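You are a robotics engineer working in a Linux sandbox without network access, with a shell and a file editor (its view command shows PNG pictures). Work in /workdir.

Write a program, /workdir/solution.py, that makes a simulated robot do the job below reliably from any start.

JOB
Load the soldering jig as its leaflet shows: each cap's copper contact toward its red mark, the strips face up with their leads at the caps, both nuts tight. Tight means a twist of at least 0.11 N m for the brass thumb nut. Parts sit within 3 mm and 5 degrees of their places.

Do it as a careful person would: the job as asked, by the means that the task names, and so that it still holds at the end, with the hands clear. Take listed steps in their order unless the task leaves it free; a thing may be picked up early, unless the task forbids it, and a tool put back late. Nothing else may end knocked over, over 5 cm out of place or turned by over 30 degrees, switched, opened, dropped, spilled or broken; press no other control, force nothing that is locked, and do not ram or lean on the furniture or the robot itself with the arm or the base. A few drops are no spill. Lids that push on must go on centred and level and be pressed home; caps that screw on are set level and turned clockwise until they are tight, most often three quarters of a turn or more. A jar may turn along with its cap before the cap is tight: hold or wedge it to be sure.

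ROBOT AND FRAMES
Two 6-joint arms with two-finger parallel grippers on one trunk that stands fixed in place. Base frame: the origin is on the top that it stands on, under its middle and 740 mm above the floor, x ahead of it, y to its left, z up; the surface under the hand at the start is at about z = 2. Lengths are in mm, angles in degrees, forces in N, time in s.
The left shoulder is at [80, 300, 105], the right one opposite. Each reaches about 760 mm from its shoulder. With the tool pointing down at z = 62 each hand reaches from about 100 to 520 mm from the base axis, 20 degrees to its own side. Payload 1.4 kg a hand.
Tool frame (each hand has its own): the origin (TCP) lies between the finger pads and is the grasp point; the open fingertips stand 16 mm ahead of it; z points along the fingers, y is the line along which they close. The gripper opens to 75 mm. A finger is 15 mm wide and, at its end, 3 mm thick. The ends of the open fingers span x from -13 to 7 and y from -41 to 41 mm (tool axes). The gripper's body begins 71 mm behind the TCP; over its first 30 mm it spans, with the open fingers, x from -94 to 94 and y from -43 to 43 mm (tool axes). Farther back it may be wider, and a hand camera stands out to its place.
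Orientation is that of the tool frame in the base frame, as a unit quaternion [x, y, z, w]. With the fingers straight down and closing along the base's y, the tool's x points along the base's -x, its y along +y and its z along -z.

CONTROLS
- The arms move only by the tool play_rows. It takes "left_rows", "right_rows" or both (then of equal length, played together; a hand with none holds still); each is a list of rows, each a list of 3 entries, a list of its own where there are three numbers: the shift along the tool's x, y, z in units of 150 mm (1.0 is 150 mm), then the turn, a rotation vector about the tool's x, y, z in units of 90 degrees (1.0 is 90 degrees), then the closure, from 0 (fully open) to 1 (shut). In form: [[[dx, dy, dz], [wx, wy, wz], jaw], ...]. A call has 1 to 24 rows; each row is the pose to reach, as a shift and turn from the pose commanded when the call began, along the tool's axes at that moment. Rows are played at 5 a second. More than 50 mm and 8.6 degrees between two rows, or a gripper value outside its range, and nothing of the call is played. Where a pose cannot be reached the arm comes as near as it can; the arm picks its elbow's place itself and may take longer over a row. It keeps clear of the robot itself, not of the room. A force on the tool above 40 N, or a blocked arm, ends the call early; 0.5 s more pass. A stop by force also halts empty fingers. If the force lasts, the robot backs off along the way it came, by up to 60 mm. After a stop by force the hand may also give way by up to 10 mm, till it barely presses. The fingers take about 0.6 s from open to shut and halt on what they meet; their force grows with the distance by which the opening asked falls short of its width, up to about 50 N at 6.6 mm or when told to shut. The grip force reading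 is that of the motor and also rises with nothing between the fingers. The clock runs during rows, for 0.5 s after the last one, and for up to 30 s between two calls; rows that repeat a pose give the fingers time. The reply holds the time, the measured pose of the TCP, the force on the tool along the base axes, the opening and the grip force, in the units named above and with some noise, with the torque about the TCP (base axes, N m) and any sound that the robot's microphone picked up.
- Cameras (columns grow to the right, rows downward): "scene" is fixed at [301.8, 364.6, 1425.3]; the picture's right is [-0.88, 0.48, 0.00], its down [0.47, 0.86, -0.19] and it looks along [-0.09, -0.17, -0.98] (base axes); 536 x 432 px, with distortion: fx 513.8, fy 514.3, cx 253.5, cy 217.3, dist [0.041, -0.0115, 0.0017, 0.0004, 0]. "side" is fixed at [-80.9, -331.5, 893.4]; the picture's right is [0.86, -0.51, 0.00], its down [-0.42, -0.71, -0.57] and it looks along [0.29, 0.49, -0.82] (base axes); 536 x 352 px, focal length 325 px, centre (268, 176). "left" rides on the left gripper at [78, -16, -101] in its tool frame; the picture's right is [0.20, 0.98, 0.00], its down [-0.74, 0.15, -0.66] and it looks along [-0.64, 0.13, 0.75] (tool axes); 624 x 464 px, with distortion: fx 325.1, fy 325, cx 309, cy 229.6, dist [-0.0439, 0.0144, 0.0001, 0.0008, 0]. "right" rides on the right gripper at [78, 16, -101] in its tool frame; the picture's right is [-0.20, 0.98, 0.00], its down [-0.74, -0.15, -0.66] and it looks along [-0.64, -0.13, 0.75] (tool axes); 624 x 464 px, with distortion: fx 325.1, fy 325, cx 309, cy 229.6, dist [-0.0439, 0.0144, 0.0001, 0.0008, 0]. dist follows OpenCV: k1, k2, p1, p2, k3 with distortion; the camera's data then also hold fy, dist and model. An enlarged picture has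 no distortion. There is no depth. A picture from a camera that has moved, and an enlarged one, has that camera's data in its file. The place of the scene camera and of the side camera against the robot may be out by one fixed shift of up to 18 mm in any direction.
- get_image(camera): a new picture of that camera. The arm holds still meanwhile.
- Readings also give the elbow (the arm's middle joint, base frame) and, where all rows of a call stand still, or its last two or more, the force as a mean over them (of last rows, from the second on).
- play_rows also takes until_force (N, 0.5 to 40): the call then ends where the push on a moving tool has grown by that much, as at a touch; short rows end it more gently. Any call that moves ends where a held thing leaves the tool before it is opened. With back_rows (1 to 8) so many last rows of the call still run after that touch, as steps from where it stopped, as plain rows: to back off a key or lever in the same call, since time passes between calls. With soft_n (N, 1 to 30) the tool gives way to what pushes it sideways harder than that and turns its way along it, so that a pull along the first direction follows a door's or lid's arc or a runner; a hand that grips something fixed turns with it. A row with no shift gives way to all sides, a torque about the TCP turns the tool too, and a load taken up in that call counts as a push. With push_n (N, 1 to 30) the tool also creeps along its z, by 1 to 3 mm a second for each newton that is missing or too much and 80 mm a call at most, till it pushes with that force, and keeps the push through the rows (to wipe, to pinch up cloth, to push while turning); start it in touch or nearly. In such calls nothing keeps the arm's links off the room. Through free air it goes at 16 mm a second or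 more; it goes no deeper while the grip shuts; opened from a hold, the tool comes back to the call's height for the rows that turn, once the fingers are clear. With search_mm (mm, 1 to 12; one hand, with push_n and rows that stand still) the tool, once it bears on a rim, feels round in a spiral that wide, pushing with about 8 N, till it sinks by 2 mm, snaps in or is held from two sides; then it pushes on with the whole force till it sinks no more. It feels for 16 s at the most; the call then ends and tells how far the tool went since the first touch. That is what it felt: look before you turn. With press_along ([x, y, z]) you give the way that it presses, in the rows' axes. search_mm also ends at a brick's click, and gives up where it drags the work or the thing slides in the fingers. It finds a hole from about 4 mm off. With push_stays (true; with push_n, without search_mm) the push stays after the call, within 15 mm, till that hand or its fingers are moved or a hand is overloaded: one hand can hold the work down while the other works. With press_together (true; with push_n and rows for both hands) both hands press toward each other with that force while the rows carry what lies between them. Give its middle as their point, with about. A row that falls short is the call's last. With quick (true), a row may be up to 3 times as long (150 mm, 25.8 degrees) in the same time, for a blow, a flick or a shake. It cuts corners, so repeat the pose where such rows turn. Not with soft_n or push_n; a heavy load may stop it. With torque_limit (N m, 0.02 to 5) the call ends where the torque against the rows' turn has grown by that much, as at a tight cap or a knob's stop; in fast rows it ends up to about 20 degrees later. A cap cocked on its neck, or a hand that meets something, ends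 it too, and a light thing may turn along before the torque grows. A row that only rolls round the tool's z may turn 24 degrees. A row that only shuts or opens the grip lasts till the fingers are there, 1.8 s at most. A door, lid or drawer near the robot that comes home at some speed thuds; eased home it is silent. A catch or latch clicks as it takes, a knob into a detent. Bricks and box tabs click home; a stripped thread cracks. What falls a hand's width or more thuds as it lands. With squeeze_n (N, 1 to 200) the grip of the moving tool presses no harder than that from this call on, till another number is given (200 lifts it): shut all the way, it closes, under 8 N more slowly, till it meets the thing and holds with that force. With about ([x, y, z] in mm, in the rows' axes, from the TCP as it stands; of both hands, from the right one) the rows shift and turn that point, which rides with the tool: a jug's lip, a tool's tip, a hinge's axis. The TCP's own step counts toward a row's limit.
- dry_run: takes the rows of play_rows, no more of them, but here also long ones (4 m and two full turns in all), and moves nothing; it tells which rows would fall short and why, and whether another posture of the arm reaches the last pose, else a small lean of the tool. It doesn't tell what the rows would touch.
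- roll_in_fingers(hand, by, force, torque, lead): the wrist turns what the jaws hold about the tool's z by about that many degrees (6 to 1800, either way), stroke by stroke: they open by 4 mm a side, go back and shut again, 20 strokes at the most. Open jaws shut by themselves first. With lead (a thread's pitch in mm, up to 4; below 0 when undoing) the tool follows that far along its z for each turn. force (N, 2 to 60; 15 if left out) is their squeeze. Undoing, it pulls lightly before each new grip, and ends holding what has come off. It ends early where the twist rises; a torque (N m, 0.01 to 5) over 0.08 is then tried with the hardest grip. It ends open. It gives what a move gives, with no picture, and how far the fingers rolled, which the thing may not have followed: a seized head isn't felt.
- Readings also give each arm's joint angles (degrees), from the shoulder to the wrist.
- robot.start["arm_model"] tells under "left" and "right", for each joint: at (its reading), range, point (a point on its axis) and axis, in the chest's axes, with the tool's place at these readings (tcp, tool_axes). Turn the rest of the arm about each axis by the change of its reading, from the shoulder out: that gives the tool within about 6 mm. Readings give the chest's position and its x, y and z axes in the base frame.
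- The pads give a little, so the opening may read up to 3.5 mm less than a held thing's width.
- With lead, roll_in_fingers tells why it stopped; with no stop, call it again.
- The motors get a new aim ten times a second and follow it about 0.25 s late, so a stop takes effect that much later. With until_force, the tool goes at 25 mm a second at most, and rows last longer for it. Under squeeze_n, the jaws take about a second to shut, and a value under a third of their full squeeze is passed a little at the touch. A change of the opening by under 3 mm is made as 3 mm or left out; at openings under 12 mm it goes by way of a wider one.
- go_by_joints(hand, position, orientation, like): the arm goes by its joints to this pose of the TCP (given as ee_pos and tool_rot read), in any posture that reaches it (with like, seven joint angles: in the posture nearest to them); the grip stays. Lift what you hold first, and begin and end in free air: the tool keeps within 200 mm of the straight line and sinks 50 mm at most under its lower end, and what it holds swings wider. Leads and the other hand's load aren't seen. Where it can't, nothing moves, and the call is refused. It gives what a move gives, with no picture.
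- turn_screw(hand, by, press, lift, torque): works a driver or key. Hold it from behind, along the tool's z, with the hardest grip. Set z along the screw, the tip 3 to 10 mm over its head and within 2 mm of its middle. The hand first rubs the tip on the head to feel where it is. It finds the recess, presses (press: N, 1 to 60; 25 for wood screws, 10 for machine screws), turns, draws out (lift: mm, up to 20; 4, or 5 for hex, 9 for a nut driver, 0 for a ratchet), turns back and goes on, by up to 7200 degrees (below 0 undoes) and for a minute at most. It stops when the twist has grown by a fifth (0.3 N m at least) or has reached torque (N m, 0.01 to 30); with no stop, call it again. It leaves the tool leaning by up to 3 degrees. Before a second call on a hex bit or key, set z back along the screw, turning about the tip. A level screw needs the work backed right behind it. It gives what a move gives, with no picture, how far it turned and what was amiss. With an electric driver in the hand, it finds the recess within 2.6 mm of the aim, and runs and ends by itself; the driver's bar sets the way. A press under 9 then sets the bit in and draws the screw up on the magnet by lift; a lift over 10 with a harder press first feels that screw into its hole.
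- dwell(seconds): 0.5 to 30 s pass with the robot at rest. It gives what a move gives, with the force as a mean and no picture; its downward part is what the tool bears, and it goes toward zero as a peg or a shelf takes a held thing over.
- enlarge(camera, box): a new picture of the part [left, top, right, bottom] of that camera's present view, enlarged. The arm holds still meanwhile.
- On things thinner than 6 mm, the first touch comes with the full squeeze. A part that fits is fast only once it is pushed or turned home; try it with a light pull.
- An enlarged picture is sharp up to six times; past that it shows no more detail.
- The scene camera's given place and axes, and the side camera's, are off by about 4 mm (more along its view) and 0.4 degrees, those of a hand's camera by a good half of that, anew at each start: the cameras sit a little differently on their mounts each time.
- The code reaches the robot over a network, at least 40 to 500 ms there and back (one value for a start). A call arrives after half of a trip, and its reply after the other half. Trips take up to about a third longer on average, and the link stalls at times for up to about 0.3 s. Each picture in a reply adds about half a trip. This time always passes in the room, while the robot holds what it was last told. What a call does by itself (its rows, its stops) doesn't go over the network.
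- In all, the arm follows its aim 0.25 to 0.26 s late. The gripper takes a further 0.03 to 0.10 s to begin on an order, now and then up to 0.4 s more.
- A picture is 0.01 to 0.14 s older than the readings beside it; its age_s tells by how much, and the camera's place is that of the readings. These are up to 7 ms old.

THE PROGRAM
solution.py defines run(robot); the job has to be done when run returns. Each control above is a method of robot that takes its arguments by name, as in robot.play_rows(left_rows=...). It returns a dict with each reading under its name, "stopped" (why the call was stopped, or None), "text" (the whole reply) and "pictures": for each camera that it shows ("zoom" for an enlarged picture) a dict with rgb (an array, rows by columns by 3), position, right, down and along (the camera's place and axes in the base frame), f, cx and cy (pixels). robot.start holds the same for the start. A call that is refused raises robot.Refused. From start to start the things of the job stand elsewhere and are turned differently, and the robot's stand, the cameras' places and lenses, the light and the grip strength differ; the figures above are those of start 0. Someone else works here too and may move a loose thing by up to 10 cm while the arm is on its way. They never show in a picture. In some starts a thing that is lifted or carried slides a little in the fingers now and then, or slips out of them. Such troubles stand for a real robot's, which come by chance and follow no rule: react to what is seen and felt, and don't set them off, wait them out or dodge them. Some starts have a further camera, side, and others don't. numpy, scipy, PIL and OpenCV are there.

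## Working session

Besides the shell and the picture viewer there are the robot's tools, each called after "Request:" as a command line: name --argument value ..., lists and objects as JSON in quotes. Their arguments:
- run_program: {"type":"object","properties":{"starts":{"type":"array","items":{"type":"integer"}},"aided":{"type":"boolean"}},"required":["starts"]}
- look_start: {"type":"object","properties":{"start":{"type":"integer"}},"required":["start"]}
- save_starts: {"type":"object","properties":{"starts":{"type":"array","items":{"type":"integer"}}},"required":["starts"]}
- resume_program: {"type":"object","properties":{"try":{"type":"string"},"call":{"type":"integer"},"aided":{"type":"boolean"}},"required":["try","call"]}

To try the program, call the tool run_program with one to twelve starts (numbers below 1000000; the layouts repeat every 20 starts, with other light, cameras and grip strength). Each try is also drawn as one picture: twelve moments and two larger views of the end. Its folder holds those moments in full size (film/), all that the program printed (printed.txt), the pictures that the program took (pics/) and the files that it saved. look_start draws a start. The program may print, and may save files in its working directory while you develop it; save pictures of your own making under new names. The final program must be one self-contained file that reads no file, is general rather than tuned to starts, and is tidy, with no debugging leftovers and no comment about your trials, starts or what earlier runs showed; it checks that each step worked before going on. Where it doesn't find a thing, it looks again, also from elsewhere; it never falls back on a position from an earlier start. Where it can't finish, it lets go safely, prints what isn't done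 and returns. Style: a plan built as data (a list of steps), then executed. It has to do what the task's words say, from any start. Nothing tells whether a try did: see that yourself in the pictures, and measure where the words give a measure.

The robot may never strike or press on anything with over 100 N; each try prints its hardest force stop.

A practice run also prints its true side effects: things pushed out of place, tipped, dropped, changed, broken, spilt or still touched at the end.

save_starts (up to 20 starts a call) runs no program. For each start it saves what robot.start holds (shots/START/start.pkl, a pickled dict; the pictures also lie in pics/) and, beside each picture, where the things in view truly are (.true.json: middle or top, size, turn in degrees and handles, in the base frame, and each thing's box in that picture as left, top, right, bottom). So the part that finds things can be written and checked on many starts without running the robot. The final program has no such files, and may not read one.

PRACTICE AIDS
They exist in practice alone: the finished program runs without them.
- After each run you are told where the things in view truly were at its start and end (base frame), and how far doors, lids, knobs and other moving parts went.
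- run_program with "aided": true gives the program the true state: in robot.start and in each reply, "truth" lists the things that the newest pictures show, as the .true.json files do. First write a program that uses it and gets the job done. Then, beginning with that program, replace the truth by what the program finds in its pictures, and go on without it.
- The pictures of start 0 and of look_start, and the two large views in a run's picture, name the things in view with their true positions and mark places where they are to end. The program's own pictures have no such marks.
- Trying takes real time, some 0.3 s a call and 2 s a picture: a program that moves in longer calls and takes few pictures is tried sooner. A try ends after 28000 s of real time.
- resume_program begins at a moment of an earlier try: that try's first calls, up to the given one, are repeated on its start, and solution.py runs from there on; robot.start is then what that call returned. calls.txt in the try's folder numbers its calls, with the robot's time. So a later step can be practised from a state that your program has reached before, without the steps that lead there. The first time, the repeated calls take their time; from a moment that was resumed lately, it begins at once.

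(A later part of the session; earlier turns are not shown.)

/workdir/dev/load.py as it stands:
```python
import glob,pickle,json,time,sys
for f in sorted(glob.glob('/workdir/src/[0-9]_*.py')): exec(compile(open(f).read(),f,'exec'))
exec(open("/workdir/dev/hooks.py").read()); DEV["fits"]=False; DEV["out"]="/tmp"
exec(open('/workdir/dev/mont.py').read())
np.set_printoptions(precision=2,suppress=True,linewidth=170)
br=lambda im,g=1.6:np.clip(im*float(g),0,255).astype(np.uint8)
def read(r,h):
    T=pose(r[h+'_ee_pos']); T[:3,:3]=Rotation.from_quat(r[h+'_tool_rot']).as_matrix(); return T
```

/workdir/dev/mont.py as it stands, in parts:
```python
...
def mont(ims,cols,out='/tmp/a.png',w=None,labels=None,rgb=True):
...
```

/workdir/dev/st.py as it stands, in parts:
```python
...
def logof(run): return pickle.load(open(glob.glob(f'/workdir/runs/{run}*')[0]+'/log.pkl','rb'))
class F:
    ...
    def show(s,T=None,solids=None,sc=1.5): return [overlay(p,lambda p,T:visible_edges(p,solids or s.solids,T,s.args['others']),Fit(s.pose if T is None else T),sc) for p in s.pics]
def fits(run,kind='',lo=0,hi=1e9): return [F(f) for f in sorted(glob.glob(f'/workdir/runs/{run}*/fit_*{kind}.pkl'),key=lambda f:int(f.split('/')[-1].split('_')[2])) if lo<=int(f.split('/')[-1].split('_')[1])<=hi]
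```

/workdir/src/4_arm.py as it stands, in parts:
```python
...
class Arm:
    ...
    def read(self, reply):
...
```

```bash
cd /workdir/runs && for s in 16; do echo "=== $s"; grep -E "inspected|TROUBLE|# |^.{0,14}move|entered|rim |STOP" 028_start$s/notes.txt | cut -c1-200 ; done; for s in 1 8 17; do echo "=== $s"; grep -E "inspected|TROUBLE|# " 028_start$s/notes.txt | cut -c1-200 | awk '/draw the hands/{p=1} p'; done
```

```text
=== 16
[0    0] # find the parts and calibrate
[63  224] # set the caps in their pockets
[87  254] move cap 0 left 0.0 [-25.81 424.     2.81] 12.6 [0. 0.]
[110  286]     rim [ 0.87 -0.49  1.62] [-0.2  -0.21  0.14] [ 1.67 -3.25  8.14]
[113  296]     entered [1. 0. 0.] 8 [ 0.71  0.23 -0.6 ] [ 0.11 -0.16 -0.18] [ 1.71 -3.22  7.56] [([255.0, -14.0, 21.0], -180.0, 1, [14.0, 27.0])]
[115  298] move cap 1 left 0.0 [166.81 388.16   2.45] 12.6 [0. 0.]
[138  334]     rim [ 0.09 -1.09  0.07] [ 0.19  0.09 -0.06] [ 0.57 -0.87  5.72]
[143  349]     entered [1. 0. 0.] 8 [ 0.93  0.63 -0.72] [ 0.17 -0.02 -0.07] [0.19 0.05 3.7 ] [([255.0, 38.0, 21.0], 180.0, 1, [14.0, 27.0])]
[145  351] move cap 2 left 0.0 [ -7.09 302.91   2.76] 12.6 [0. 0.]
[165  377]     rim [ 0.01 -1.46  0.12] [-0.12 -0.1  -0.05] [ 1.53 -2.39  9.2 ]
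[168  386]     entered [1. 0. 0.] 8 [ 0.14  0.29 -1.  ] [ 0.09 -0.31 -0.05] [1.31 0.71 4.4 ] [([255.0, 90.0, 21.0], 180.0, 1, [14.0, 27.0])]
[170  388] move cap 3 left 0.5 [ 67.37 310.56   2.63] 26 [0. 0.]
[191  416]     rim [ 0.33 -0.31 -0.38] [ 0.04 -0.18  0.08] [ 2.04 -1.33  7.06]
[194  427]     entered [-0.  1.  0.] 8 [ 0.71  1.61 -0.6 ] [0.2  0.09 0.2 ] [-2.39  0.75  4.53] [([255.0, 142.0, 21.0], -180.0, 0, [14.0, 27.0])]
[196  429] move cap 4 left 0.5 [211.09 298.85   2.48] 26 [0. 0.]
[217  455]     rim [-0.68 -0.28  0.46] [ 0.01  0.05 -0.14] [ 1.99 -0.46  4.36]
[220  466]     entered [-0.  1.  0.] 8 [ 0.54  1.34 -0.49] [ 0.3  -0.27 -0.04] [-0.29  0.02  0.63] [([255.0, 194.0, 21.0], -180.0, 0, [14.0, 27.0])]
[224  471]   inspected cap 0 [-0.72  0.02] [-0.41 -0.74  0.  ] -0.23 0.68
[225  471]   inspected cap 3 [-0.75  0.36] [ 0.08 -0.75 -0.  ] -0.13 0.77
[226  472]   inspected cap 1 [-0.7  -0.01] [-0.45 -0.63  0.  ] -0.32 0.7
[227  473]   inspected cap 4 [-0.71  0.39] [-0.31 -0.5  -0.  ] -0.4 0.66
[228  473]   inspected cap 2 [-0.77  0.01] [-0.36 -0.53  0.  ] -0.4 0.67
[228  473] # lay the keeper plate on its pins
[245  485] move keeper plate 0 left 0.0 [109.29 222.76   3.72] 59.2 [0. 0.]
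[280  545]   inspected keeper plate 0 [-0.1  -0.06] [-0.23  0.42  0.08] -0.1 0.99
[280  545] # lay the strips in their slots
[296  557] move strip None right 7.62 [  67.02 -315.92   24.54] 10.4 [0. 0.]
[319  590] move strip 0 left 0.0 [105. -78.  27.] 10.4 [0. 0.]
[340  622]     rim [-0.3  -0.8   2.57] [ 0.06  0.16 -0.  ] [-0.69  0.66  5.04]
[344  638]     entered [-0.  1.  0.] 14 [-1.49  0.95 -1.53] [ 0.29  0.35 -0.12] [ 2.69 -0.81  4.61] [([347.0, 194.0, 28.0], 180.0, 0, [25.0, 31.0])]
[346  640] move strip 1 right 5.5 [  67.96 -378.11   23.88] 10.4 [-0.5  0. ]
[373  681] TROUBLE strip the jig was not felt where it was seen
[402  710] move strip 1 left 5.5 [  67.21 -254.01   24.45] 10.4 [-0.5  0. ]
[422  738]     rim [-0.79 -0.14  1.34] [ 0.37  0.22 -0.13] [-1.04  1.07  3.81]
[425  749]     entered [-0.  1.  0.] 14 [ 0.6  -0.43 -0.88] [-0.17 -0.35 -0.06] [ 4.11 -1.44  2.16] [([346.0, 142.0, 29.0], 180.0, 1, [25.0, 32.0])]
[426  750]    STOPPED left None ['left hand out of reach, approached as far as the arm can']
[426  750] TROUBLE strip the left arm stopped: out of reach
[445  765] move strip 2 right 2.67 [  67.07 -346.95   24.44] 10.4 [-0.26  0.  ]
[469  798]     rim [-0.06  0.54  2.12] [ 0.1  -0.14  0.22] [2.75 3.81 6.41]
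[474  815]     entered [ 0. -1. -0.] 14 [-0.01 -0.24 -2.12] [ 0.28 -0.01 -0.08] [2.78 4.77 6.76] [([347.0, 90.0, 28.0], -180.0, 0, [25.0, 31.0])]
[476  817] move strip 3 right 2.12 [  67.87 -285.31   23.97] 10.4 [-0.26  0.  ]
[495  846]     rim [-0.   -0.07  2.62] [0.07 0.02 0.06] [1.18 1.33 4.18]
[499  861]     entered [ 0. -1. -0.] 14 [ 1.75 -1.9  -1.94] [-0.32 -0.12 -0.12] [-1.06 -1.72  1.67] [([346.0, 38.0, 28.0], -180.0, 0, [25.0, 31.0])]
[501  863] move strip 4 right 2.6 [  71.15 -379.51   24.15] 10.4 [0. 0.]
[521  890]     rim [ 0.47 -0.54  3.15] [0.04 0.03 0.06] [ 3.01  2.21 10.09]
[526  910]     entered [ 0. -1. -0.] 14 [-0.24 -0.85 -1.75] [-0.11 -0.   -0.17] [2.4  2.78 9.13] [([347.0, -14.0, 28.0], -180.0, 0, [25.0, 31.0])]
[531  916]   inspected strip 0 [0.06 0.27] [-0.18 -0.15  0.02] -0.02 1.0
[532  917]   inspected strip 1 [0.04 0.18] [-0.69 -0.27  0.02] 0.13 1.0
[533  918]   inspected strip 4 [ 0.02 -0.01] [0.11 0.31 0.01] 0.03 1.0
[534  918]   inspected strip 2 [0.11 0.06] [-0.08  0.41  0.01] 0.04 1.0
[535  919]   inspected strip 3 [-0.01 -0.02] [-0.37  0.19  0.01] 0.17 1.0
[535  919] # lay the pressure bar on its studs
[546  926] move pressure bar 0 right 2.32 [ 107.27 -207.43    1.99] 14 [-0.26  0.  ]
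[616 1028]   inspected pressure bar 0 [-0.23  0.01] [ 0.57 -0.07  0.01] 0.04 0.95
[616 1028] # put the nuts on the studs
[626 1035] move nut None right 7.97 [ 246.34 -290.04    1.91] 25.4 [0. 0.]
[631 1042] TROUBLE nut the nut is not where it was
[645 1056] move nut None right 7.27 [ 170.74 -276.09    1.93] 25.4 [0. 0.]
[670 1089] move nut 0 left 0.4 [ 112. -130.   14.] 25.4 [0. 0.]
[712 1147] move nut None right 12.75 [ 314.4  -301.2     1.96] 25.4 [0.26 0.  ]
[743 1192] move nut 1 right 0.4 [ 180. -195.    2.] 25.4 [0. 0.]
[781 1255]   inspected nut 1 [-0.43  0.  ] [0.34 0.51 0.  ] -0.0 0.93
[782 1255]   inspected nut 0 [-0.65  0.44] [-0.29 -0.35  0.  ] -0.0 0.88
[782 1255] # run the left nut down close to the bar
[842 1440] # run the right nut down onto the bar
[909 1644]    STOPPED right stopped in row 10 (right hand): the torque grew by the amount asked; the commanded pose is now the measured one []
[913 1648] # run the left nut down and tighten it
[927 1683]    STOPPED left stopped in row 8 (left hand): the torque grew by the amount asked; the commanded pose is now the measured one []
[936 1721]    STOPPED left stopped in row 19 (left hand): the torque grew by the amount asked; the commanded pose is now the measured one []
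[941 1730]    STOPPED left stopped in row 4 (left hand): the torque grew by the amount asked; the commanded pose is now the measured one []
[945 1733] # tighten the right nut
[956 1750]    STOPPED right stopped in row 4 (right hand): the torque grew by the amount asked; the commanded pose is now the measured one []
[960 1753] # try the left nut again
[971 1772]    STOPPED left stopped in row 5 (left hand): the torque grew by the amount asked; the commanded pose is now the measured one []
[975 1775] # draw the hands back and check the loaded jig
[978 1780]   inspected cap 0 [-0.74 -0.01] [-0.34 -0.47 -0.  ] -1.1 0.59
[979 1780]   inspected cap 3 [-0.79  0.42] [ 0.05 -0.74  0.  ] 0.01 0.64
[980 1781]   inspected cap 1 [-0.74 -0.06] [-0.34 -0.27 -0.  ] -0.52 0.69
[981 1781]   inspected cap 4 [-0.76  0.45] [-0.31 -0.32  0.  ] -0.97 0.66
[982 1782]   inspected cap 2 [-0.79  0.02] [ 0.49  2.48 -0.  ] -0.61 0.38
=== 1
[843 1701] # draw the hands back and check the loaded jig
[846 1705]   inspected cap 1 [-0.1   0.48] [ 0.2   0.12 -0.  ] -0.2 0.75
[847 1706]   inspected cap 4 [-0.07  0.45] [-0.45 -0.2   0.  ] -0.46 0.85
[848 1706]   inspected cap 2 [-0.09  0.15] [-0.02 -0.14  0.  ] -0.34 0.7
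[849 1707]   inspected cap 3 [-0.12  0.41] [ 0.1 -0.4  0. ] -0.35 0.83
[850 1708]   inspected cap 0 [-0.08  0.5 ] [ 0.15 -0.61  0.  ] -0.15 0.61
[851 1708]   inspected keeper plate 0 [-0.12  0.14] [ 0.42 -0.75 -0.  ] -0.02 1.0
[852 1709]   inspected strip 0 [-0.02  0.41] [-0.34 -0.26  0.01] 0.03 0.98
[853 1710]   inspected strip 1 [-0.05  0.41] [0.36 0.23 0.01] 0.08 0.95
[854 1710]   inspected strip 2 [-0.02  0.42] [0.37 0.17 0.01] 0.13 0.95
[855 1711]   inspected strip 3 [-0.04  0.39] [ 0.36 -0.38  0.01] 0.01 0.95
[856 1712]   inspected strip 4 [-0.    0.44] [ 0.36 -0.43  0.02] 0.01 0.95
[857 1712]   inspected pressure bar 0 [-0.07  0.11] [ 0.48  1.74 -0.01] -0.07 0.88
=== 8
[861 1712] # draw the hands back and check the loaded jig
[864 1717]   inspected cap 2 [-0.18 -0.4 ] [-0.24  0.09  0.  ] 0.75 0.84
[865 1718]   inspected cap 3 [-0.15  0.32] [-0.29 -0.75  0.  ] 0.34 0.85
[866 1718]   inspected cap 0 [-0.18  0.19] [-0.61 -0.51  0.  ] 0.45 0.82
[867 1719]   inspected cap 1 [-0.16 -0.34] [-0.58 -0.12  0.  ] 0.18 0.83
[868 1720]   inspected cap 4 [-0.21  0.34] [-0.26 -0.3   0.  ] 0.23 0.82
[869 1720]   inspected keeper plate 0 [-0.04 -0.14] [ 0.59 -0.43  0.03] -0.01 0.99
[870 1721]   inspected strip 2 [-0.12 -0.07] [ 0.32 -0.2   0.02] 0.03 0.98
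[871 1722]   inspected strip 0 [-0.09  0.29] [0.48 0.21 0.01] -0.03 0.99
[872 1723]   inspected strip 3 [-0.05  0.11] [-0.26 -0.42  0.01] -0.02 0.97
[873 1723]   inspected strip 4 [-0.05  0.11] [-0.33 -0.42  0.01] 0.01 0.97
[874 1724]   inspected strip 1 [-0.1   0.28] [-0.42 -0.58  0.01] -0.04 1.0
[875 1725]   inspected pressure bar 0 [-0.11 -0.03] [-1.68 -0.    0.  ] 0.01 0.73
=== 17
[1032 1873] # draw the hands back and check the loaded jig
[1035 1877]   inspected cap 1 [-0.19  0.43] [ 0.12 -0.92  0.  ] 0.43 0.63
[1036 1878]   inspected cap 2 [-0.06 -0.17] [-0.41 -0.14  0.  ] -0.02 0.64
[1037 1879]   inspected cap 3 [-0.07  0.28] [ 0.2 -0.5  0. ] -0.03 0.69
[1038 1879]   inspected cap 0 [-0.07  0.41] [-0.35 -2.19  0.01] -0.24 0.49
[1039 1880]   inspected cap 4 [-0.01  0.31] [-0.42 -0.11  0.  ] -0.63 0.73
```

```bash
cd /workdir/runs && for s in 14 19 16; do echo "=== $s"; awk '/lay the pressure bar/{p=1} /put the nuts/{p=0} p' 028_start$s/notes.txt | grep -v -E "spotted|route|learnt" | cut -c1-200 ; done; cat ../dev/st.py; ls 028_start16 | head -20; ls 028_start16/pics | wc -l
```

```text
=== 14
[477  894] # lay the pressure bar on its studs
[488  902] move pressure bar 0 right 2.24 [  72.62 -426.22    1.27] 14 [0. 0.]
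[492  907]     looked pressure bar [  1.45 -11.33  -1.02] [ 0.12 -0.16  0.28] 0.98 205
[494  909]     looked pressure bar [  1.02 -12.14  -0.25] [ 0.34  0.   -0.16] 1.0 227
[496  911]       settle [0.06 0.51 0.64] [-0.13  0.18  0.07]
[497  912]     at grasp [ 1.47  1.01 -0.03] [-0.03  0.31  0.08] [ 1.02 -0.17  4.39]
[498  914]     gripped 13.5 43.2 [2.31 4.14 0.15] [-0.95  0.3   0.2 ]
[502  922]     jig seen [-1.25  1.77 -0.21] [-0.01 -0.24  0.  ] 0.85 393
[503  923]     holes [  0.32 -17.2    0.01] 15 0.75
[503  923]     held [16.39 -0.13 -2.95] [-0.95 -0.48 -0.08] 0.91 121
[503  923] TROUBLE pressure bar a pose is out of the right arm's reach
[506  932]       settle [ 1.38  0.18 -1.5 ] [-0.16 -0.3   0.03]
[507  934]       settle [-0.5   0.59 -1.5 ] [-0.2   0.04  0.15]
[508  935]       down 1.5 -1.03 [-0.48  0.01 -0.69]
[509  937]       down 3.0 -0.63 [-0.22 -0.24 -0.39]
[510  938]       down 4.5 -0.13 [-0.51 -0.29  1.3 ]
[511  939]       down 6.0 0.97 [0.82 0.22 6.53]
[527  955] == checkpoint 527 pressure bar
[527  955] move pressure bar 0 right 2.16 [  89.39 -420.32    1.37] 14 [0. 0.]
[531  959]     looked pressure bar [  1.37 -12.01  -0.98] [ 0.16 -0.13  0.23] 0.99 205
[533  961]     looked pressure bar [  0.56 -11.5   -0.65] [ 0.26 -0.08  0.01] 1.0 226
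[535  964]       settle [-0.69  0.34  0.01] [-0.11  0.14 -0.13]
[536  965]     at grasp [-0.11  0.48 -0.14] [ 0.03 -0.06 -0.02] [-0.55  0.06  1.31]
[537  967]     gripped 13.5 44.2 [-0.21  0.49 -0.21] [ 0.25 -0.03 -0.14]
[541  974]     jig seen [-0.32  0.43 -0.7 ] [-0.03  0.19  0.03] 0.83 414
[542  974]     holes [ -0.14 -15.57   0.01] 16 0.8
[542  975]     held [15.37 -0.08 -2.39] [-0.44  0.2   0.02] 0.89 124
[543  977]       settle [-0.34  0.33 -2.18] [-0.26 -0.1  -0.09]
[544  980]       settle [ 0.2   1.08 -0.2 ] [-0.1  -0.26 -0.01]
[545  982]       settle [ 0.44  0.98 -0.52] [ 0.06 -0.26  0.14]
[546  983]       down 1.5 1.0 [ 1.26  2.51 -0.21]
[547  984]       down 3.0 -1.03 [ 1.11  2.56 -0.07]
[548  986]       down 4.5 -2.19 [ 3.3   5.68 -0.25]
[549  987]       down 6.0 -1.91 [ 3.75  6.4  -0.3 ]
[550  989]       down 7.5 -1.99 [3.49 6.08 0.03]
[551  990]       down 9.0 -1.7 [ 3.56  5.95 -0.23]
[552  991]       down 10.5 -1.5 [ 3.82  6.23 -0.26]
[553  992]     jig seen [ 1.14 -0.8  -0.11] [-0.03  0.05 -0.18] 0.89 460
[554  993]     holes [-0.45 -0.02  0.01] 20 1.0
[554  993]     held [-0.13  0.04 -0.52] [-0.25  0.11 -0.03] 0.93 128
[554  993]     engaged [ 0.11  0.82 22.41] [-0.11  0.36 -0.1 ] [ 3.82  6.23 -0.26] [([309.0, 41.0, 56.0], 90.0, 1, [49.0, 63.0])]
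[556  997]       down 1.2 1.03 [ 2.31  3.18 -0.13]
[557  999]       down 2.4 -0.47 [ 3.54  4.81 -0.86]
[558 1000]       down 3.6 0.22 [4.2  4.68 1.29]
[559 1003]       down 4.8 0.93 [1.33 1.42 0.15]
[560 1006]       down 6.0 1.83 [3.15 4.87 4.7 ]
[560 1006]     landed [-1.08  0.9  -0.71] [3.15 4.87 4.7 ] [([309.0, 41.0, 34.0], 90.0, 1, [26.0, 41.0])]
[565 1015]   inspected pressure bar 0 [-0.25  0.03] [0.67 0.84 0.  ] -0.04 0.63
[565 1015] == checkpoint 565 lay the pressure bar on its studs
=== 19
[489  973] # lay the pressure bar on its studs
[500  984] move pressure bar 0 right 2.34 [ 110.1  -198.2     1.78] 14 [-0.26  0.  ]
[505  991]     looked pressure bar [ 3.33  8.12 -2.81] [-0.12 -0.61 -0.42] 0.97 208
[507  993]     looked pressure bar [-0.26  9.3  -0.71] [-0.05 -0.22  0.11] 0.98 230
[509  996]       settle [ 0.18  0.31 -0.75] [-0.03  0.09  0.12]
[510  997]     at grasp [ 0.81  0.05 -0.78] [0.07 0.56 0.  ] [1.09 1.21 8.23]
[511  999]     gripped 13.6 36.0 [ 0.8  -0.06 -0.88] [ 0.05  0.2  -0.12]
[515 1009]     jig seen [-0.71 -0.02  0.06] [-0.04  0.05  0.11] 0.88 405
[516 1010]     holes [0.33 1.11 0.  ] 10 0.5
[516 1010]     held [-1.63 -0.22 -1.21] [-0.14  0.89  0.27] 0.98 143
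[517 1013]       settle [-1.05 -1.01 -1.99] [-0.15  0.44  0.35]
[518 1016]       settle [-0.78 -1.19 -1.47] [-0.28  0.36  0.04]
[519 1019]       settle [-1.07 -0.77 -1.18] [-0.2   0.28  0.03]
[520 1021]       down 1.5 -1.28 [ 0.07  0.17 -1.75]
[521 1023]       down 3.0 -0.88 [ 1.36  1.91 -0.39]
[522 1024]       down 4.5 -0.78 [0.94 1.72 0.26]
[523 1026]       down 6.0 -1.08 [ 1.94  1.74 -0.2 ]
[524 1028]       down 7.5 -0.28 [0.56 0.74 0.08]
[525 1029]       down 9.0 0.82 [ 0.02  0.5  -0.09]
[526 1031]       down 10.5 0.02 [ 0.9   1.23 -0.27]
[527 1032]     jig seen [ 0.83 -0.57 -0.26] [ 0.01  0.07 -0.06] 0.86 354
[528 1033]     holes [-0.09 -0.07 -0.  ] 10 0.5
[528 1033]     held [ 0.   -0.02 -0.27] [-0.19  0.04  0.08] 0.94 141
[528 1033]     engaged [ 0.58 -0.23 23.27] [ 0.    0.17 -0.12] [ 0.9   1.23 -0.27] [([309.0, 39.0, 58.0], 90.0, 1, [50.0, 67.0])]
[530 1038]       down 1.2 -0.27 [ 0.39  0.34 -0.09]
[531 1039]       down 2.4 0.12 [ 0.21  0.45 -0.27]
[532 1041]       down 3.6 0.23 [-0.8  -0.8   0.43]
[533 1043]       down 4.8 1.12 [-0.78 -0.8   1.86]
[534 1046]       down 6.0 1.22 [0.19 0.51 2.45]
[535 1050]       down 7.2 2.02 [1.77 2.34 8.04]
[535 1050]     landed [ 0.31 -0.12 -1.53] [1.77 2.34 8.04] [([310.0, 40.0, 33.0], 90.0, 0, [26.0, 41.0])]
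[540 1061]   inspected pressure bar 0 [ 0.02 -0.04] [ 0.34 -0.17 -0.  ] -0.03 0.92
[540 1061] == checkpoint 540 lay the pressure bar on its studs
=== 16
[535  919] # lay the pressure bar on its studs
[546  926] move pressure bar 0 right 2.32 [ 107.27 -207.43    1.99] 14 [-0.26  0.  ]
[551  931]     looked pressure bar [ 0.93  3.07 -1.56] [-0.2  -0.31 -0.35] 0.95 205
[553  933]     looked pressure bar [0.1  4.51 0.22] [-0.34 -0.03 -0.04] 0.92 220
[555  936]       settle [ 0.02  0.28 -0.16] [0.06 0.07 0.07]
[556  937]     at grasp [ 1.18  0.82 -0.36] [ 0.05  0.08 -0.04] [-0.09 -0.32  1.58]
[557  938]     gripped 13.7 42.4 [0.81 1.09 0.2 ] [-0.19  0.09 -0.14]
[561  947]     jig seen [ 0.11 -1.45  0.31] [-0.59 -0.32 -0.62] 0.68 343
[562  948]     holes [-0.16  0.52  0.  ] 13 0.65
[562  948]     held [-0.67  0.18  0.91] [ 0.42 -0.79 -0.33] 0.96 177
[563  951]       settle [ 0.2  -1.51 -3.23] [-0.08  0.56  0.31]
[564  954]       settle [-0.13 -1.61 -0.95] [-0.18  0.31  0.07]
[565  956]       settle [1.14 1.56 1.32] [ 0.05 -0.41 -0.07]
[566  957]       down 1.5 -0.91 [3.82 5.24 1.4 ]
[567  958]       down 3.0 -0.41 [4.24 5.23 1.55]
[568  959]       down 4.5 0.41 [3.84 5.22 1.81]
[569  961]       down 6.0 -0.19 [4.16 5.55 1.98]
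[570  962]       down 7.5 0.39 [3.52 4.82 1.24]
[571  963]       down 9.0 1.33 [ 0.9   0.54 -0.4 ]
[572  964]       down 10.5 1.08 [2.25 3.24 2.29]
[573  965]     jig seen [-0.08  0.17  0.16] [-0.   -0.26 -0.06] 0.77 305
[574  966]     holes [-4.78 13.9  -0.02] 4 0.2
[574  966]     held [ 0.74  0.05 -1.06] [-0.17  2.62  0.1 ] 0.91 169
[574  966]     engaged [-1.13 -0.34 25.4 ] [-2.39 -0.04  0.18] [2.25 3.24 2.29] [([310.0, 90.0, 57.0], 91.0, 4, [42.0, 73.0])]
[577  970]     jig seen [ 0.63  0.8  -1.12] [0.39 0.74 0.67] 0.73 334
[578  971]     holes [-2.5   1.32 -0.01] 12 0.6
[578  971]     held [ 0.62 -0.11  2.36] [0.07 2.3  0.09] 0.86 169
[579  973]       settle [-1.25 -0.71 -1.35] [-0.11  0.26 -0.17]
[580  976]       settle [-0.67 -0.36  0.11] [-0.26  0.1  -0.15]
[581  977]       down 1.5 -1.78 [ 2.17  3.21 -0.99]
[582  978]       down 3.0 -0.15 [ 3.41  4.45 -0.22]
[583  979]       down 4.5 0.75 [-0.49 -1.36 -2.66]
[584  980]       down 6.0 0.97 [ 2.57  2.81 -0.29]
[585  981]       down 7.5 1.67 [ 2.48  2.91 -0.13]
[586  982]       down 9.0 2.16 [ 1.72  2.34 -0.15]
[587  983]       down 10.5 1.81 [ 1.25  1.7  -0.27]
[588  984]     jig seen [-0.51 -0.97  1.19] [-0.32 -0.64 -0.56] 0.75 297
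[589  985]     holes [ 1.23 -0.49 -0.  ] 13 0.65
[589  985]     held [-0.66  0.01 -1.68] [ 0.07 -1.39  0.04] 0.94 185
[589  985]     engaged [-1.69  1.22 28.2 ] [ 1.42 -0.64 -0.41] [ 1.25  1.7  -0.27] [([309.0, 91.0, 61.0], 90.0, 1, [51.0, 71.0])]
[592  988]     jig seen [ 0.39  0.94 -0.21] [0.55 0.67 0.55] 0.77 354
[593  989]     holes [-1.95  0.58 -0.01] 11 0.55
[593  989]     held [ 1.12 -0.09  1.85] [0.06 1.85 0.02] 0.83 164
[594  992]       settle [1.12 0.42 0.82] [ 0.06 -0.01  0.01]
[595  994]       settle [-0.63 -0.68 -1.62] [-0.1  -0.17  0.03]
[596  997]       settle [0.3  1.27 1.83] [ 0.11 -0.08 -0.17]
[597  998]       down 1.5 -1.09 [ 2.43  3.67 -0.35]
[598  999]       down 3.0 0.41 [ 2.51  3.68 -0.4 ]
[599 1001]       down 4.5 0.35 [ 2.06  2.84 -0.02]
[600 1002]       down 6.0 0.1 [2.27 3.14 0.  ]
[601 1003]       down 7.5 -0.07 [ 2.89  4.11 -0.35]
[602 1005]       down 9.0 0.14 [ 3.13  4.52 -0.15]
[603 1006]       down 10.5 1.05 [ 1.62  3.06 -0.26]
[604 1007]     jig seen [ 0.15  0.47 -0.62] [-0.24  0.01  0.05] 0.76 352
[605 1008]     holes [-0.45 -0.65 -0.01] 15 0.75
[605 1008]     held [ 0.86 -0.12 -0.24] [-0.12  0.6   0.23] 0.9 181
[605 1008]     engaged [ 0.11 -1.18 23.94] [-1.    0.53 -0.15] [ 1.62  3.06 -0.26] [([310.0, 90.0, 59.0], 90.0, 1, [51.0, 67.0])]
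[607 1012]       down 1.2 -0.86 [-0.54 -1.34 -0.61]
[608 1013]       down 2.4 -0.04 [-0.45 -0.47 -0.02]
[609 1015]       down 3.6 -0.46 [0.49 1.26 1.89]
[610 1016]       down 4.8 0.44 [0.24 0.31 1.89]
[611 1019]       down 6.0 0.67 [2.37 2.77 6.51]
[611 1019]     landed [-2.06 -0.58 -1.84] [2.37 2.77 6.51] [([309.0, 90.0, 34.0], 90.0, 1, [26.0, 41.0])]
[616 1028]   inspected pressure bar 0 [-0.23  0.01] [ 0.57 -0.07  0.01] 0.04 0.95
[616 1028] == checkpoint 616 lay the pressure bar on its studs
exec(open('dev/load.py').read())
def state(run,n=None):
    d=glob.glob(f'/workdir/runs/{run}*')[0]
    class R: pass
    r=R(); r.start=pickle.load(open(d+'/log.pkl','rb'))[0][2]
    f=sorted(glob.glob(d+'/state_*.pkl'))[-1] if n is None else d+'/state_%03d.pkl'%n
    return load_state(open(f,'rb').read(),r)
def logof(run): return pickle.load(open(glob.glob(f'/workdir/runs/{run}*')[0]+'/log.pkl','rb'))
class F:
    """A saved fit."""
    def __init__(s,f):
        ps,s.args,s.pose,s.share=pickle.load(open(f,'rb')); s.f=f; s.name=f[:-4].split('_')[-1]; s.solids=globals()[s.name]; s.pics=[]; s.n=int(f.split('/')[-1].split('_')[1])
        s.args['others']=[(globals()[n],T) for n,T in s.args['others']]
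        for d in ps:
            p=Picture.__new__(Picture); p.__dict__.update(d); p.rgb=cv2.imdecode(d['rgb'],1); p.hidden=cv2.imdecode(d['hidden'],0)
            p.log=np.log(cv2.GaussianBlur(p.rgb.astype(np.float32),(0,0),.6)+12); s.pics.append(p)
    def refit(s,solids=None,pics=None,**k): return locate(pics or s.pics,solids or s.solids,**dict(s.args,**k))
    def show(s,T=None,solids=None,sc=1.5): return [overlay(p,lambda p,T:visible_edges(p,solids or s.solids,T,s.args['others']),Fit(s.pose if T is None else T),sc) for p in s.pics]
def fits(run,kind='',lo=0,hi=1e9): return [F(f) for f in sorted(glob.glob(f'/workdir/runs/{run}*/fit_*{kind}.pkl'),key=lambda f:int(f.split('/')[-1].split('_')[2])) if lo<=int(f.split('/')[-1].split('_')[1])<=hi]
calls.txt
film
film.png
fit_009_001_JIG.pkl
fit_010_002_JIG.pkl
fit_019_003_CAP.pkl
fit_020_004_CAP.pkl
fit_021_005_CAP.pkl
fit_022_006_CAP.pkl
fit_023_007_CAP.pkl
fit_024_008_PLATE.pkl
fit_025_009_STRIP.pkl
fit_026_010_STRIP.pkl
fit_027_011_STRIP.pkl
fit_028_012_STRIP.pkl
fit_029_013_STRIP.pkl
fit_030_014_BAR.pkl
fit_031_015_NUT.pkl
fit_032_016_NUT.pkl
fit_037_017_JIG.pkl
560
```

```bash
cd /workdir && cat > /tmp/tr.py <<'E'
exec(open('dev/st.py').read())
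import sys
def track(run, word, near, lo=0):
    L=logof(run); last=None
    for i,l in enumerate(L):
        if i<lo or 'truth' not in l[2]: continue
        t=l[2]['truth']; t=t['things'] if isinstance(t,dict) else t
        t=[x for x in t if word in x['name'] and norm(np.array(x['centre'][:2])-near)<15]
        if t:
            x=t[0]; cur=(tuple(x['centre']),abs(x['yaw']),x['tilt'],tuple(x['foot_top_z']))
            if cur!=last: print(i,l[0],cur)
            last=cur
print(16); track('028_start16','cap',(255,90),160)
print(19); track('028_start19','strip',(346,40),420)
print(14); track('028_start14','strip',(346,40),410)
E
OPENBLAS_NUM_THREADS=1 python3 /tmp/tr.py
```

```text
16
160 enlarge ((249.0, 89.0, 25.0), 180.0, 0, (19.0, 32.0))
161 play_rows ((249.0, 89.0, 26.0), 180.0, 0, (19.0, 33.0))
162 play_rows ((251.0, 87.0, 25.0), 180.0, 1, (18.0, 32.0))
163 play_rows ((250.0, 87.0, 24.0), 180.0, 1, (17.0, 31.0))
165 play_rows ((250.0, 87.0, 23.0), 180.0, 0, (17.0, 30.0))
166 play_rows ((254.0, 87.0, 29.0), 180.0, 8, (19.0, 38.0))
167 play_rows ((255.0, 90.0, 21.0), 180.0, 1, (14.0, 27.0))
169 play_rows ((255.0, 90.0, 20.0), 180.0, 0, (14.0, 27.0))
473 play_rows ((255.0, 90.0, 20.0), 163.0, 0, (14.0, 27.0))
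19
420 play_rows ((346.0, 44.0, 32.0), 180.0, 0, (29.0, 34.0))
423 play_rows ((344.0, 40.0, 33.0), 180.0, 13, (27.0, 39.0))
424 play_rows ((346.0, 43.0, 37.0), 180.0, 14, (31.0, 42.0))
425 play_rows ((344.0, 41.0, 34.0), 180.0, 14, (27.0, 40.0))
426 play_rows ((347.0, 40.0, 29.0), 180.0, 0, (26.0, 32.0))
427 play_rows ((347.0, 40.0, 28.0), 180.0, 0, (25.0, 31.0))
574 play_rows ((347.0, 40.0, 28.0), 180.0, 1, (25.0, 31.0))
575 play_rows ((347.0, 42.0, 29.0), 178.0, 2, (24.0, 35.0))
769 play_rows ((347.0, 42.0, 29.0), 178.0, 1, (24.0, 35.0))
773 play_rows ((347.0, 42.0, 29.0), 178.0, 1, (24.0, 34.0))
802 play_rows ((346.0, 42.0, 29.0), 178.0, 1, (24.0, 34.0))
14
410 play_rows ((347.0, 44.0, 31.0), 180.0, 1, (28.0, 35.0))
413 play_rows ((344.0, 41.0, 35.0), 180.0, 14, (28.0, 41.0))
414 play_rows ((346.0, 43.0, 34.0), 180.0, 14, (28.0, 41.0))
415 play_rows ((347.0, 40.0, 29.0), 180.0, 1, (26.0, 33.0))
416 play_rows ((346.0, 40.0, 28.0), 180.0, 0, (25.0, 31.0))
597 play_rows ((347.0, 40.0, 28.0), 180.0, 1, (25.0, 31.0))
598 play_rows ((347.0, 42.0, 29.0), 178.0, 2, (24.0, 35.0))
811 play_rows ((346.0, 42.0, 29.0), 178.0, 1, (24.0, 35.0))
815 play_rows ((346.0, 41.0, 29.0), 178.0, 1, (24.0, 34.0))
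842 play_rows ((346.0, 41.0, 29.0), 179.0, 1, (24.0, 34.0))
```

View /workdir/runs/028_start16/film.png

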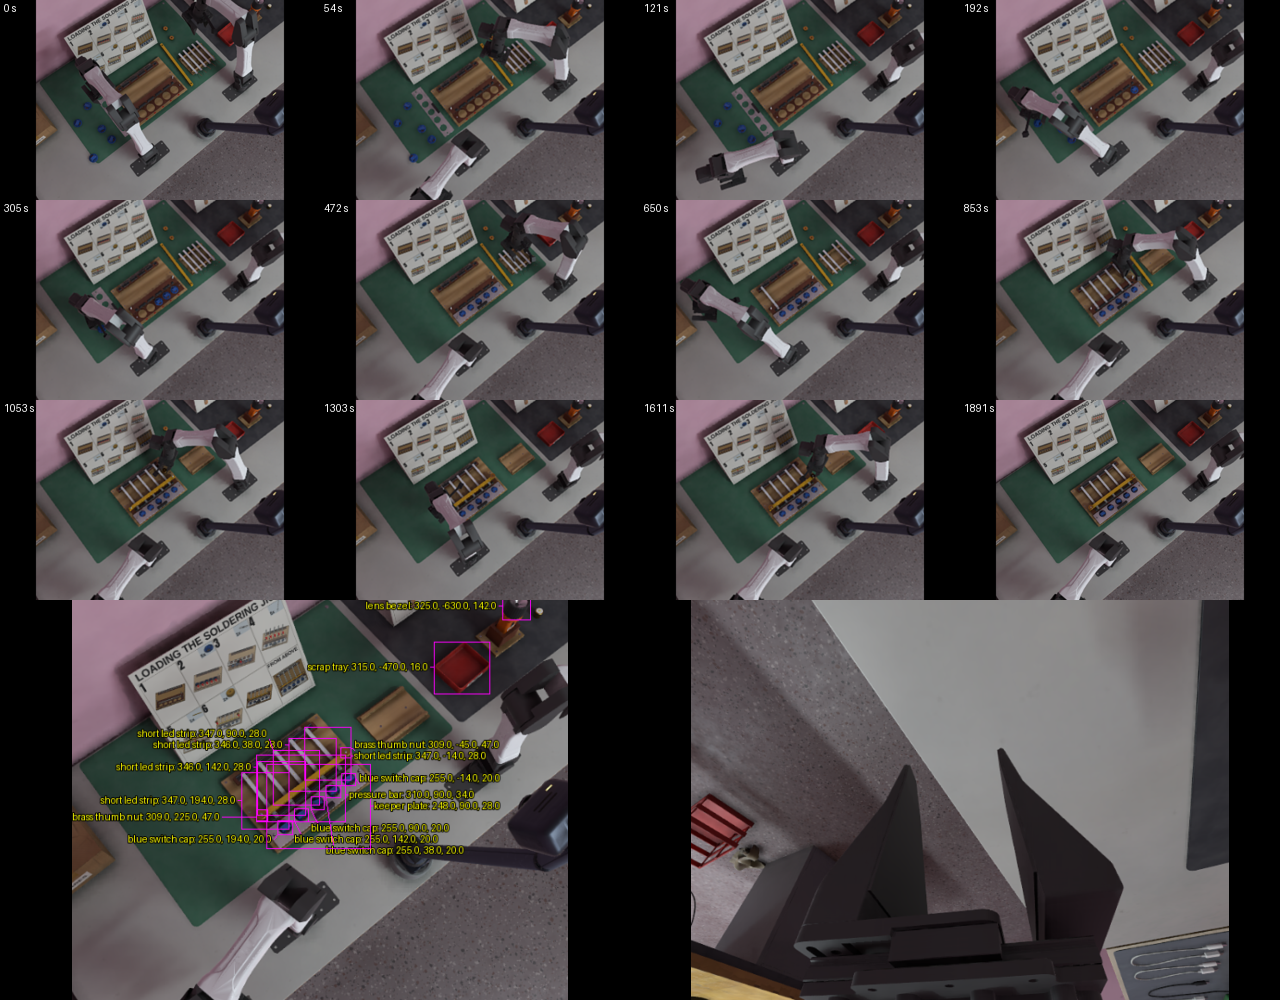

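```bash
cd /workdir && cat > /tmp/tr2.py <<'E'
exec(open('dev/st.py').read())
L=logof('028_start16')
for i in range(460,477):
    l=L[i]; r=l[2]
    if 'truth' in r:
        t=r['truth']; t=t['things'] if isinstance(t,dict) else t
        t=[x for x in t if 'strip' in x['name'] and norm(np.array(x['centre'][:2])-(346,90))<15]
        print(i,l[0],len(l[1].get('right_rows',[])),r.get('right_contact_force'),[(x['centre'],x['yaw'],x['tilt'],x['foot_top_z']) for x in t])
fs=fits('028_start16','',465,470)
print([(f.n,f.name) for f in fs])
ims=[]
for f in fs:
    if f.name=='STRIP': ims+=f.show()
fs=fits('028_start16','CAP',982,982); ims+=[cv2.resize(fs[0].pics[0].rgb,None,fx=1.5,fy=1.5)]
fs=fits('028_start16','STRIP',534,534); ims+=[cv2.resize(fs[0].pics[0].rgb,None,fx=1.5,fy=1.5)]
mont(ims,2,w=800)
E
OPENBLAS_NUM_THREADS=1 python3 /tmp/tr2.py; sed -n '/^\[445 /,/^\[476 /p' runs/028_start16/notes.txt | cut -c1-170
```

```text
460 play_rows 4 [-1.0, 0.5, 1.0] [([347.0, 95.0, 36.0], 180.0, 0, [33.0, 39.0])]
461 get_image 0 None [([347.0, 95.0, 36.0], 180.0, 0, [33.0, 39.0])]
462 enlarge 0 None [([347.0, 95.0, 36.0], 180.0, 0, [33.0, 39.0])]
463 play_rows 12 [3.2, 5.9, 3.0] [([348.0, 93.0, 32.0], -180.0, 0, [29.0, 35.0])]
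464 play_rows 12 [-2.5, -3.7, -1.0] [([349.0, 92.0, 32.0], -180.0, 1, [29.0, 36.0])]
465 play_rows 4 [-3.7, -4.7, -1.3] [([350.0, 93.0, 34.0], -180.0, 1, [30.0, 37.0])]
466 play_rows 4 [-0.9, -2.2, 1.2] [([349.0, 93.0, 34.0], -180.0, 1, [30.0, 37.0])]
467 play_rows 4 [-0.1, -0.6, 0.6] [([349.0, 93.0, 33.0], -180.0, 1, [30.0, 37.0])]
468 play_rows 4 [0.4, 1.0, 0.8] [([349.0, 93.0, 32.0], -180.0, 1, [28.0, 36.0])]
469 play_rows 4 [1.7, 4.1, 6.3] [([349.0, 93.0, 31.0], -180.0, 1, [28.0, 35.0])]
470 play_rows 14 [0.4, -0.1, 0.2] [([347.0, 89.0, 36.0], 180.0, 13, [30.0, 42.0])]
471 play_rows 12 [3.1, 2.8, -0.6] [([346.0, 88.0, 33.0], -180.0, 13, [28.0, 39.0])]
472 play_rows 12 [0.2, 0.2, -0.6] [([349.0, 91.0, 38.0], -180.0, 14, [31.0, 45.0])]
473 play_rows 24 [-2.6, -3.8, 0.7] [([347.0, 90.0, 29.0], 180.0, 1, [25.0, 34.0])]
474 play_rows 19 [2.3, 4.7, 7.3] [([347.0, 90.0, 28.0], -180.0, 0, [25.0, 31.0])]
475 play_rows 2 [-4.3, -5.0, -0.2] [([347.0, 90.0, 28.0], -180.0, 0, [25.0, 31.0])]
476 play_rows 5 [-2.4, -2.2, -1.3] [([347.0, 90.0, 28.0], -180.0, 0, [25.0, 31.0])]
[]
[445  765]   spotted nut 0.79 0.91 [ 314.39 -301.21    1.96] -1.65
[445  765] == checkpoint 445 strip
[445  765] move strip 2 right 2.67 [  67.07 -346.95   24.44] 10.4 [-0.26  0.  ]
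[447  766]     route 23.85 3
[449  769]     looked strip [-1.14  0.31 -0.19] [-0.1   0.25 -0.11] 0.93 185
[452  771]     looked strip [ 0.27 -0.88 -0.53] [ 0.03 -0.22 -0.09] 0.93 449
[454  774]       settle [-1.54  0.16 -0.67] [ 0.04  0.27 -0.18]
[455  775]       settle [-0.18 -0.49 -0.5 ] [-0.03  0.15  0.16]
[456  776]     at grasp [-0.36  0.36  0.07] [-0.04 -0.18  0.04] [ 0.46 -0.43  1.12]
[457  778]     gripped 9.2 27.8 [-0.3  -0.5   1.03] [-0.01  0.04  0.27]
[458  780]     route 16.69 3
[461  785]     jig seen [-1.35  0.15  0.1 ] [ 0.07 -0.03  0.12] 0.72 597
[461  786]       learnt [1.05 1.33 2.57 2.97 1.14 1.47 1.6 ]
[462  787]     held [-0.4   0.04  0.42] [0.25 0.85 0.57] 0.95 190
[463  789]       settle [ 0.92 -0.75 -0.73] [0.01 0.2  0.27]
[464  792]       settle [-0.08  0.1  -0.22] [-0.16 -0.03 -0.18]
[465  793]       down 1.2 1.9 [-1.03 -2.31 -0.27]
[466  794]       down 2.4 2.9 [-1.47 -2.25  0.25]
[467  795]       down 3.6 4.0 [-0.22 -0.24  0.86]
[468  796]       down 4.8 3.98 [0.65 0.62 1.14]
[469  798]       down 6.0 4.48 [2.75 3.81 6.41]
[469  798]     rim [-0.06  0.54  2.12] [ 0.1  -0.14  0.22] [2.75 3.81 6.41]
[470  801]       settle [ 0.76 -1.81  0.15] [0.45 0.13 0.11]
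[471  803]       settle [-1.62 -1.78 -1.75] [ 0.31  0.39 -0.08]
[472  805]       settle [0.78 1.92 2.42] [-0.27 -0.29 -0.11]
[474  815]     entered [ 0. -1. -0.] 14 [-0.01 -0.24 -2.12] [ 0.28 -0.01 -0.08] [2.78 4.77 6.76] [([347.0, 90.0, 28.0], -180.0, 0, [25.0, 31.0])]
[476  817] == checkpoint 476 strip
```

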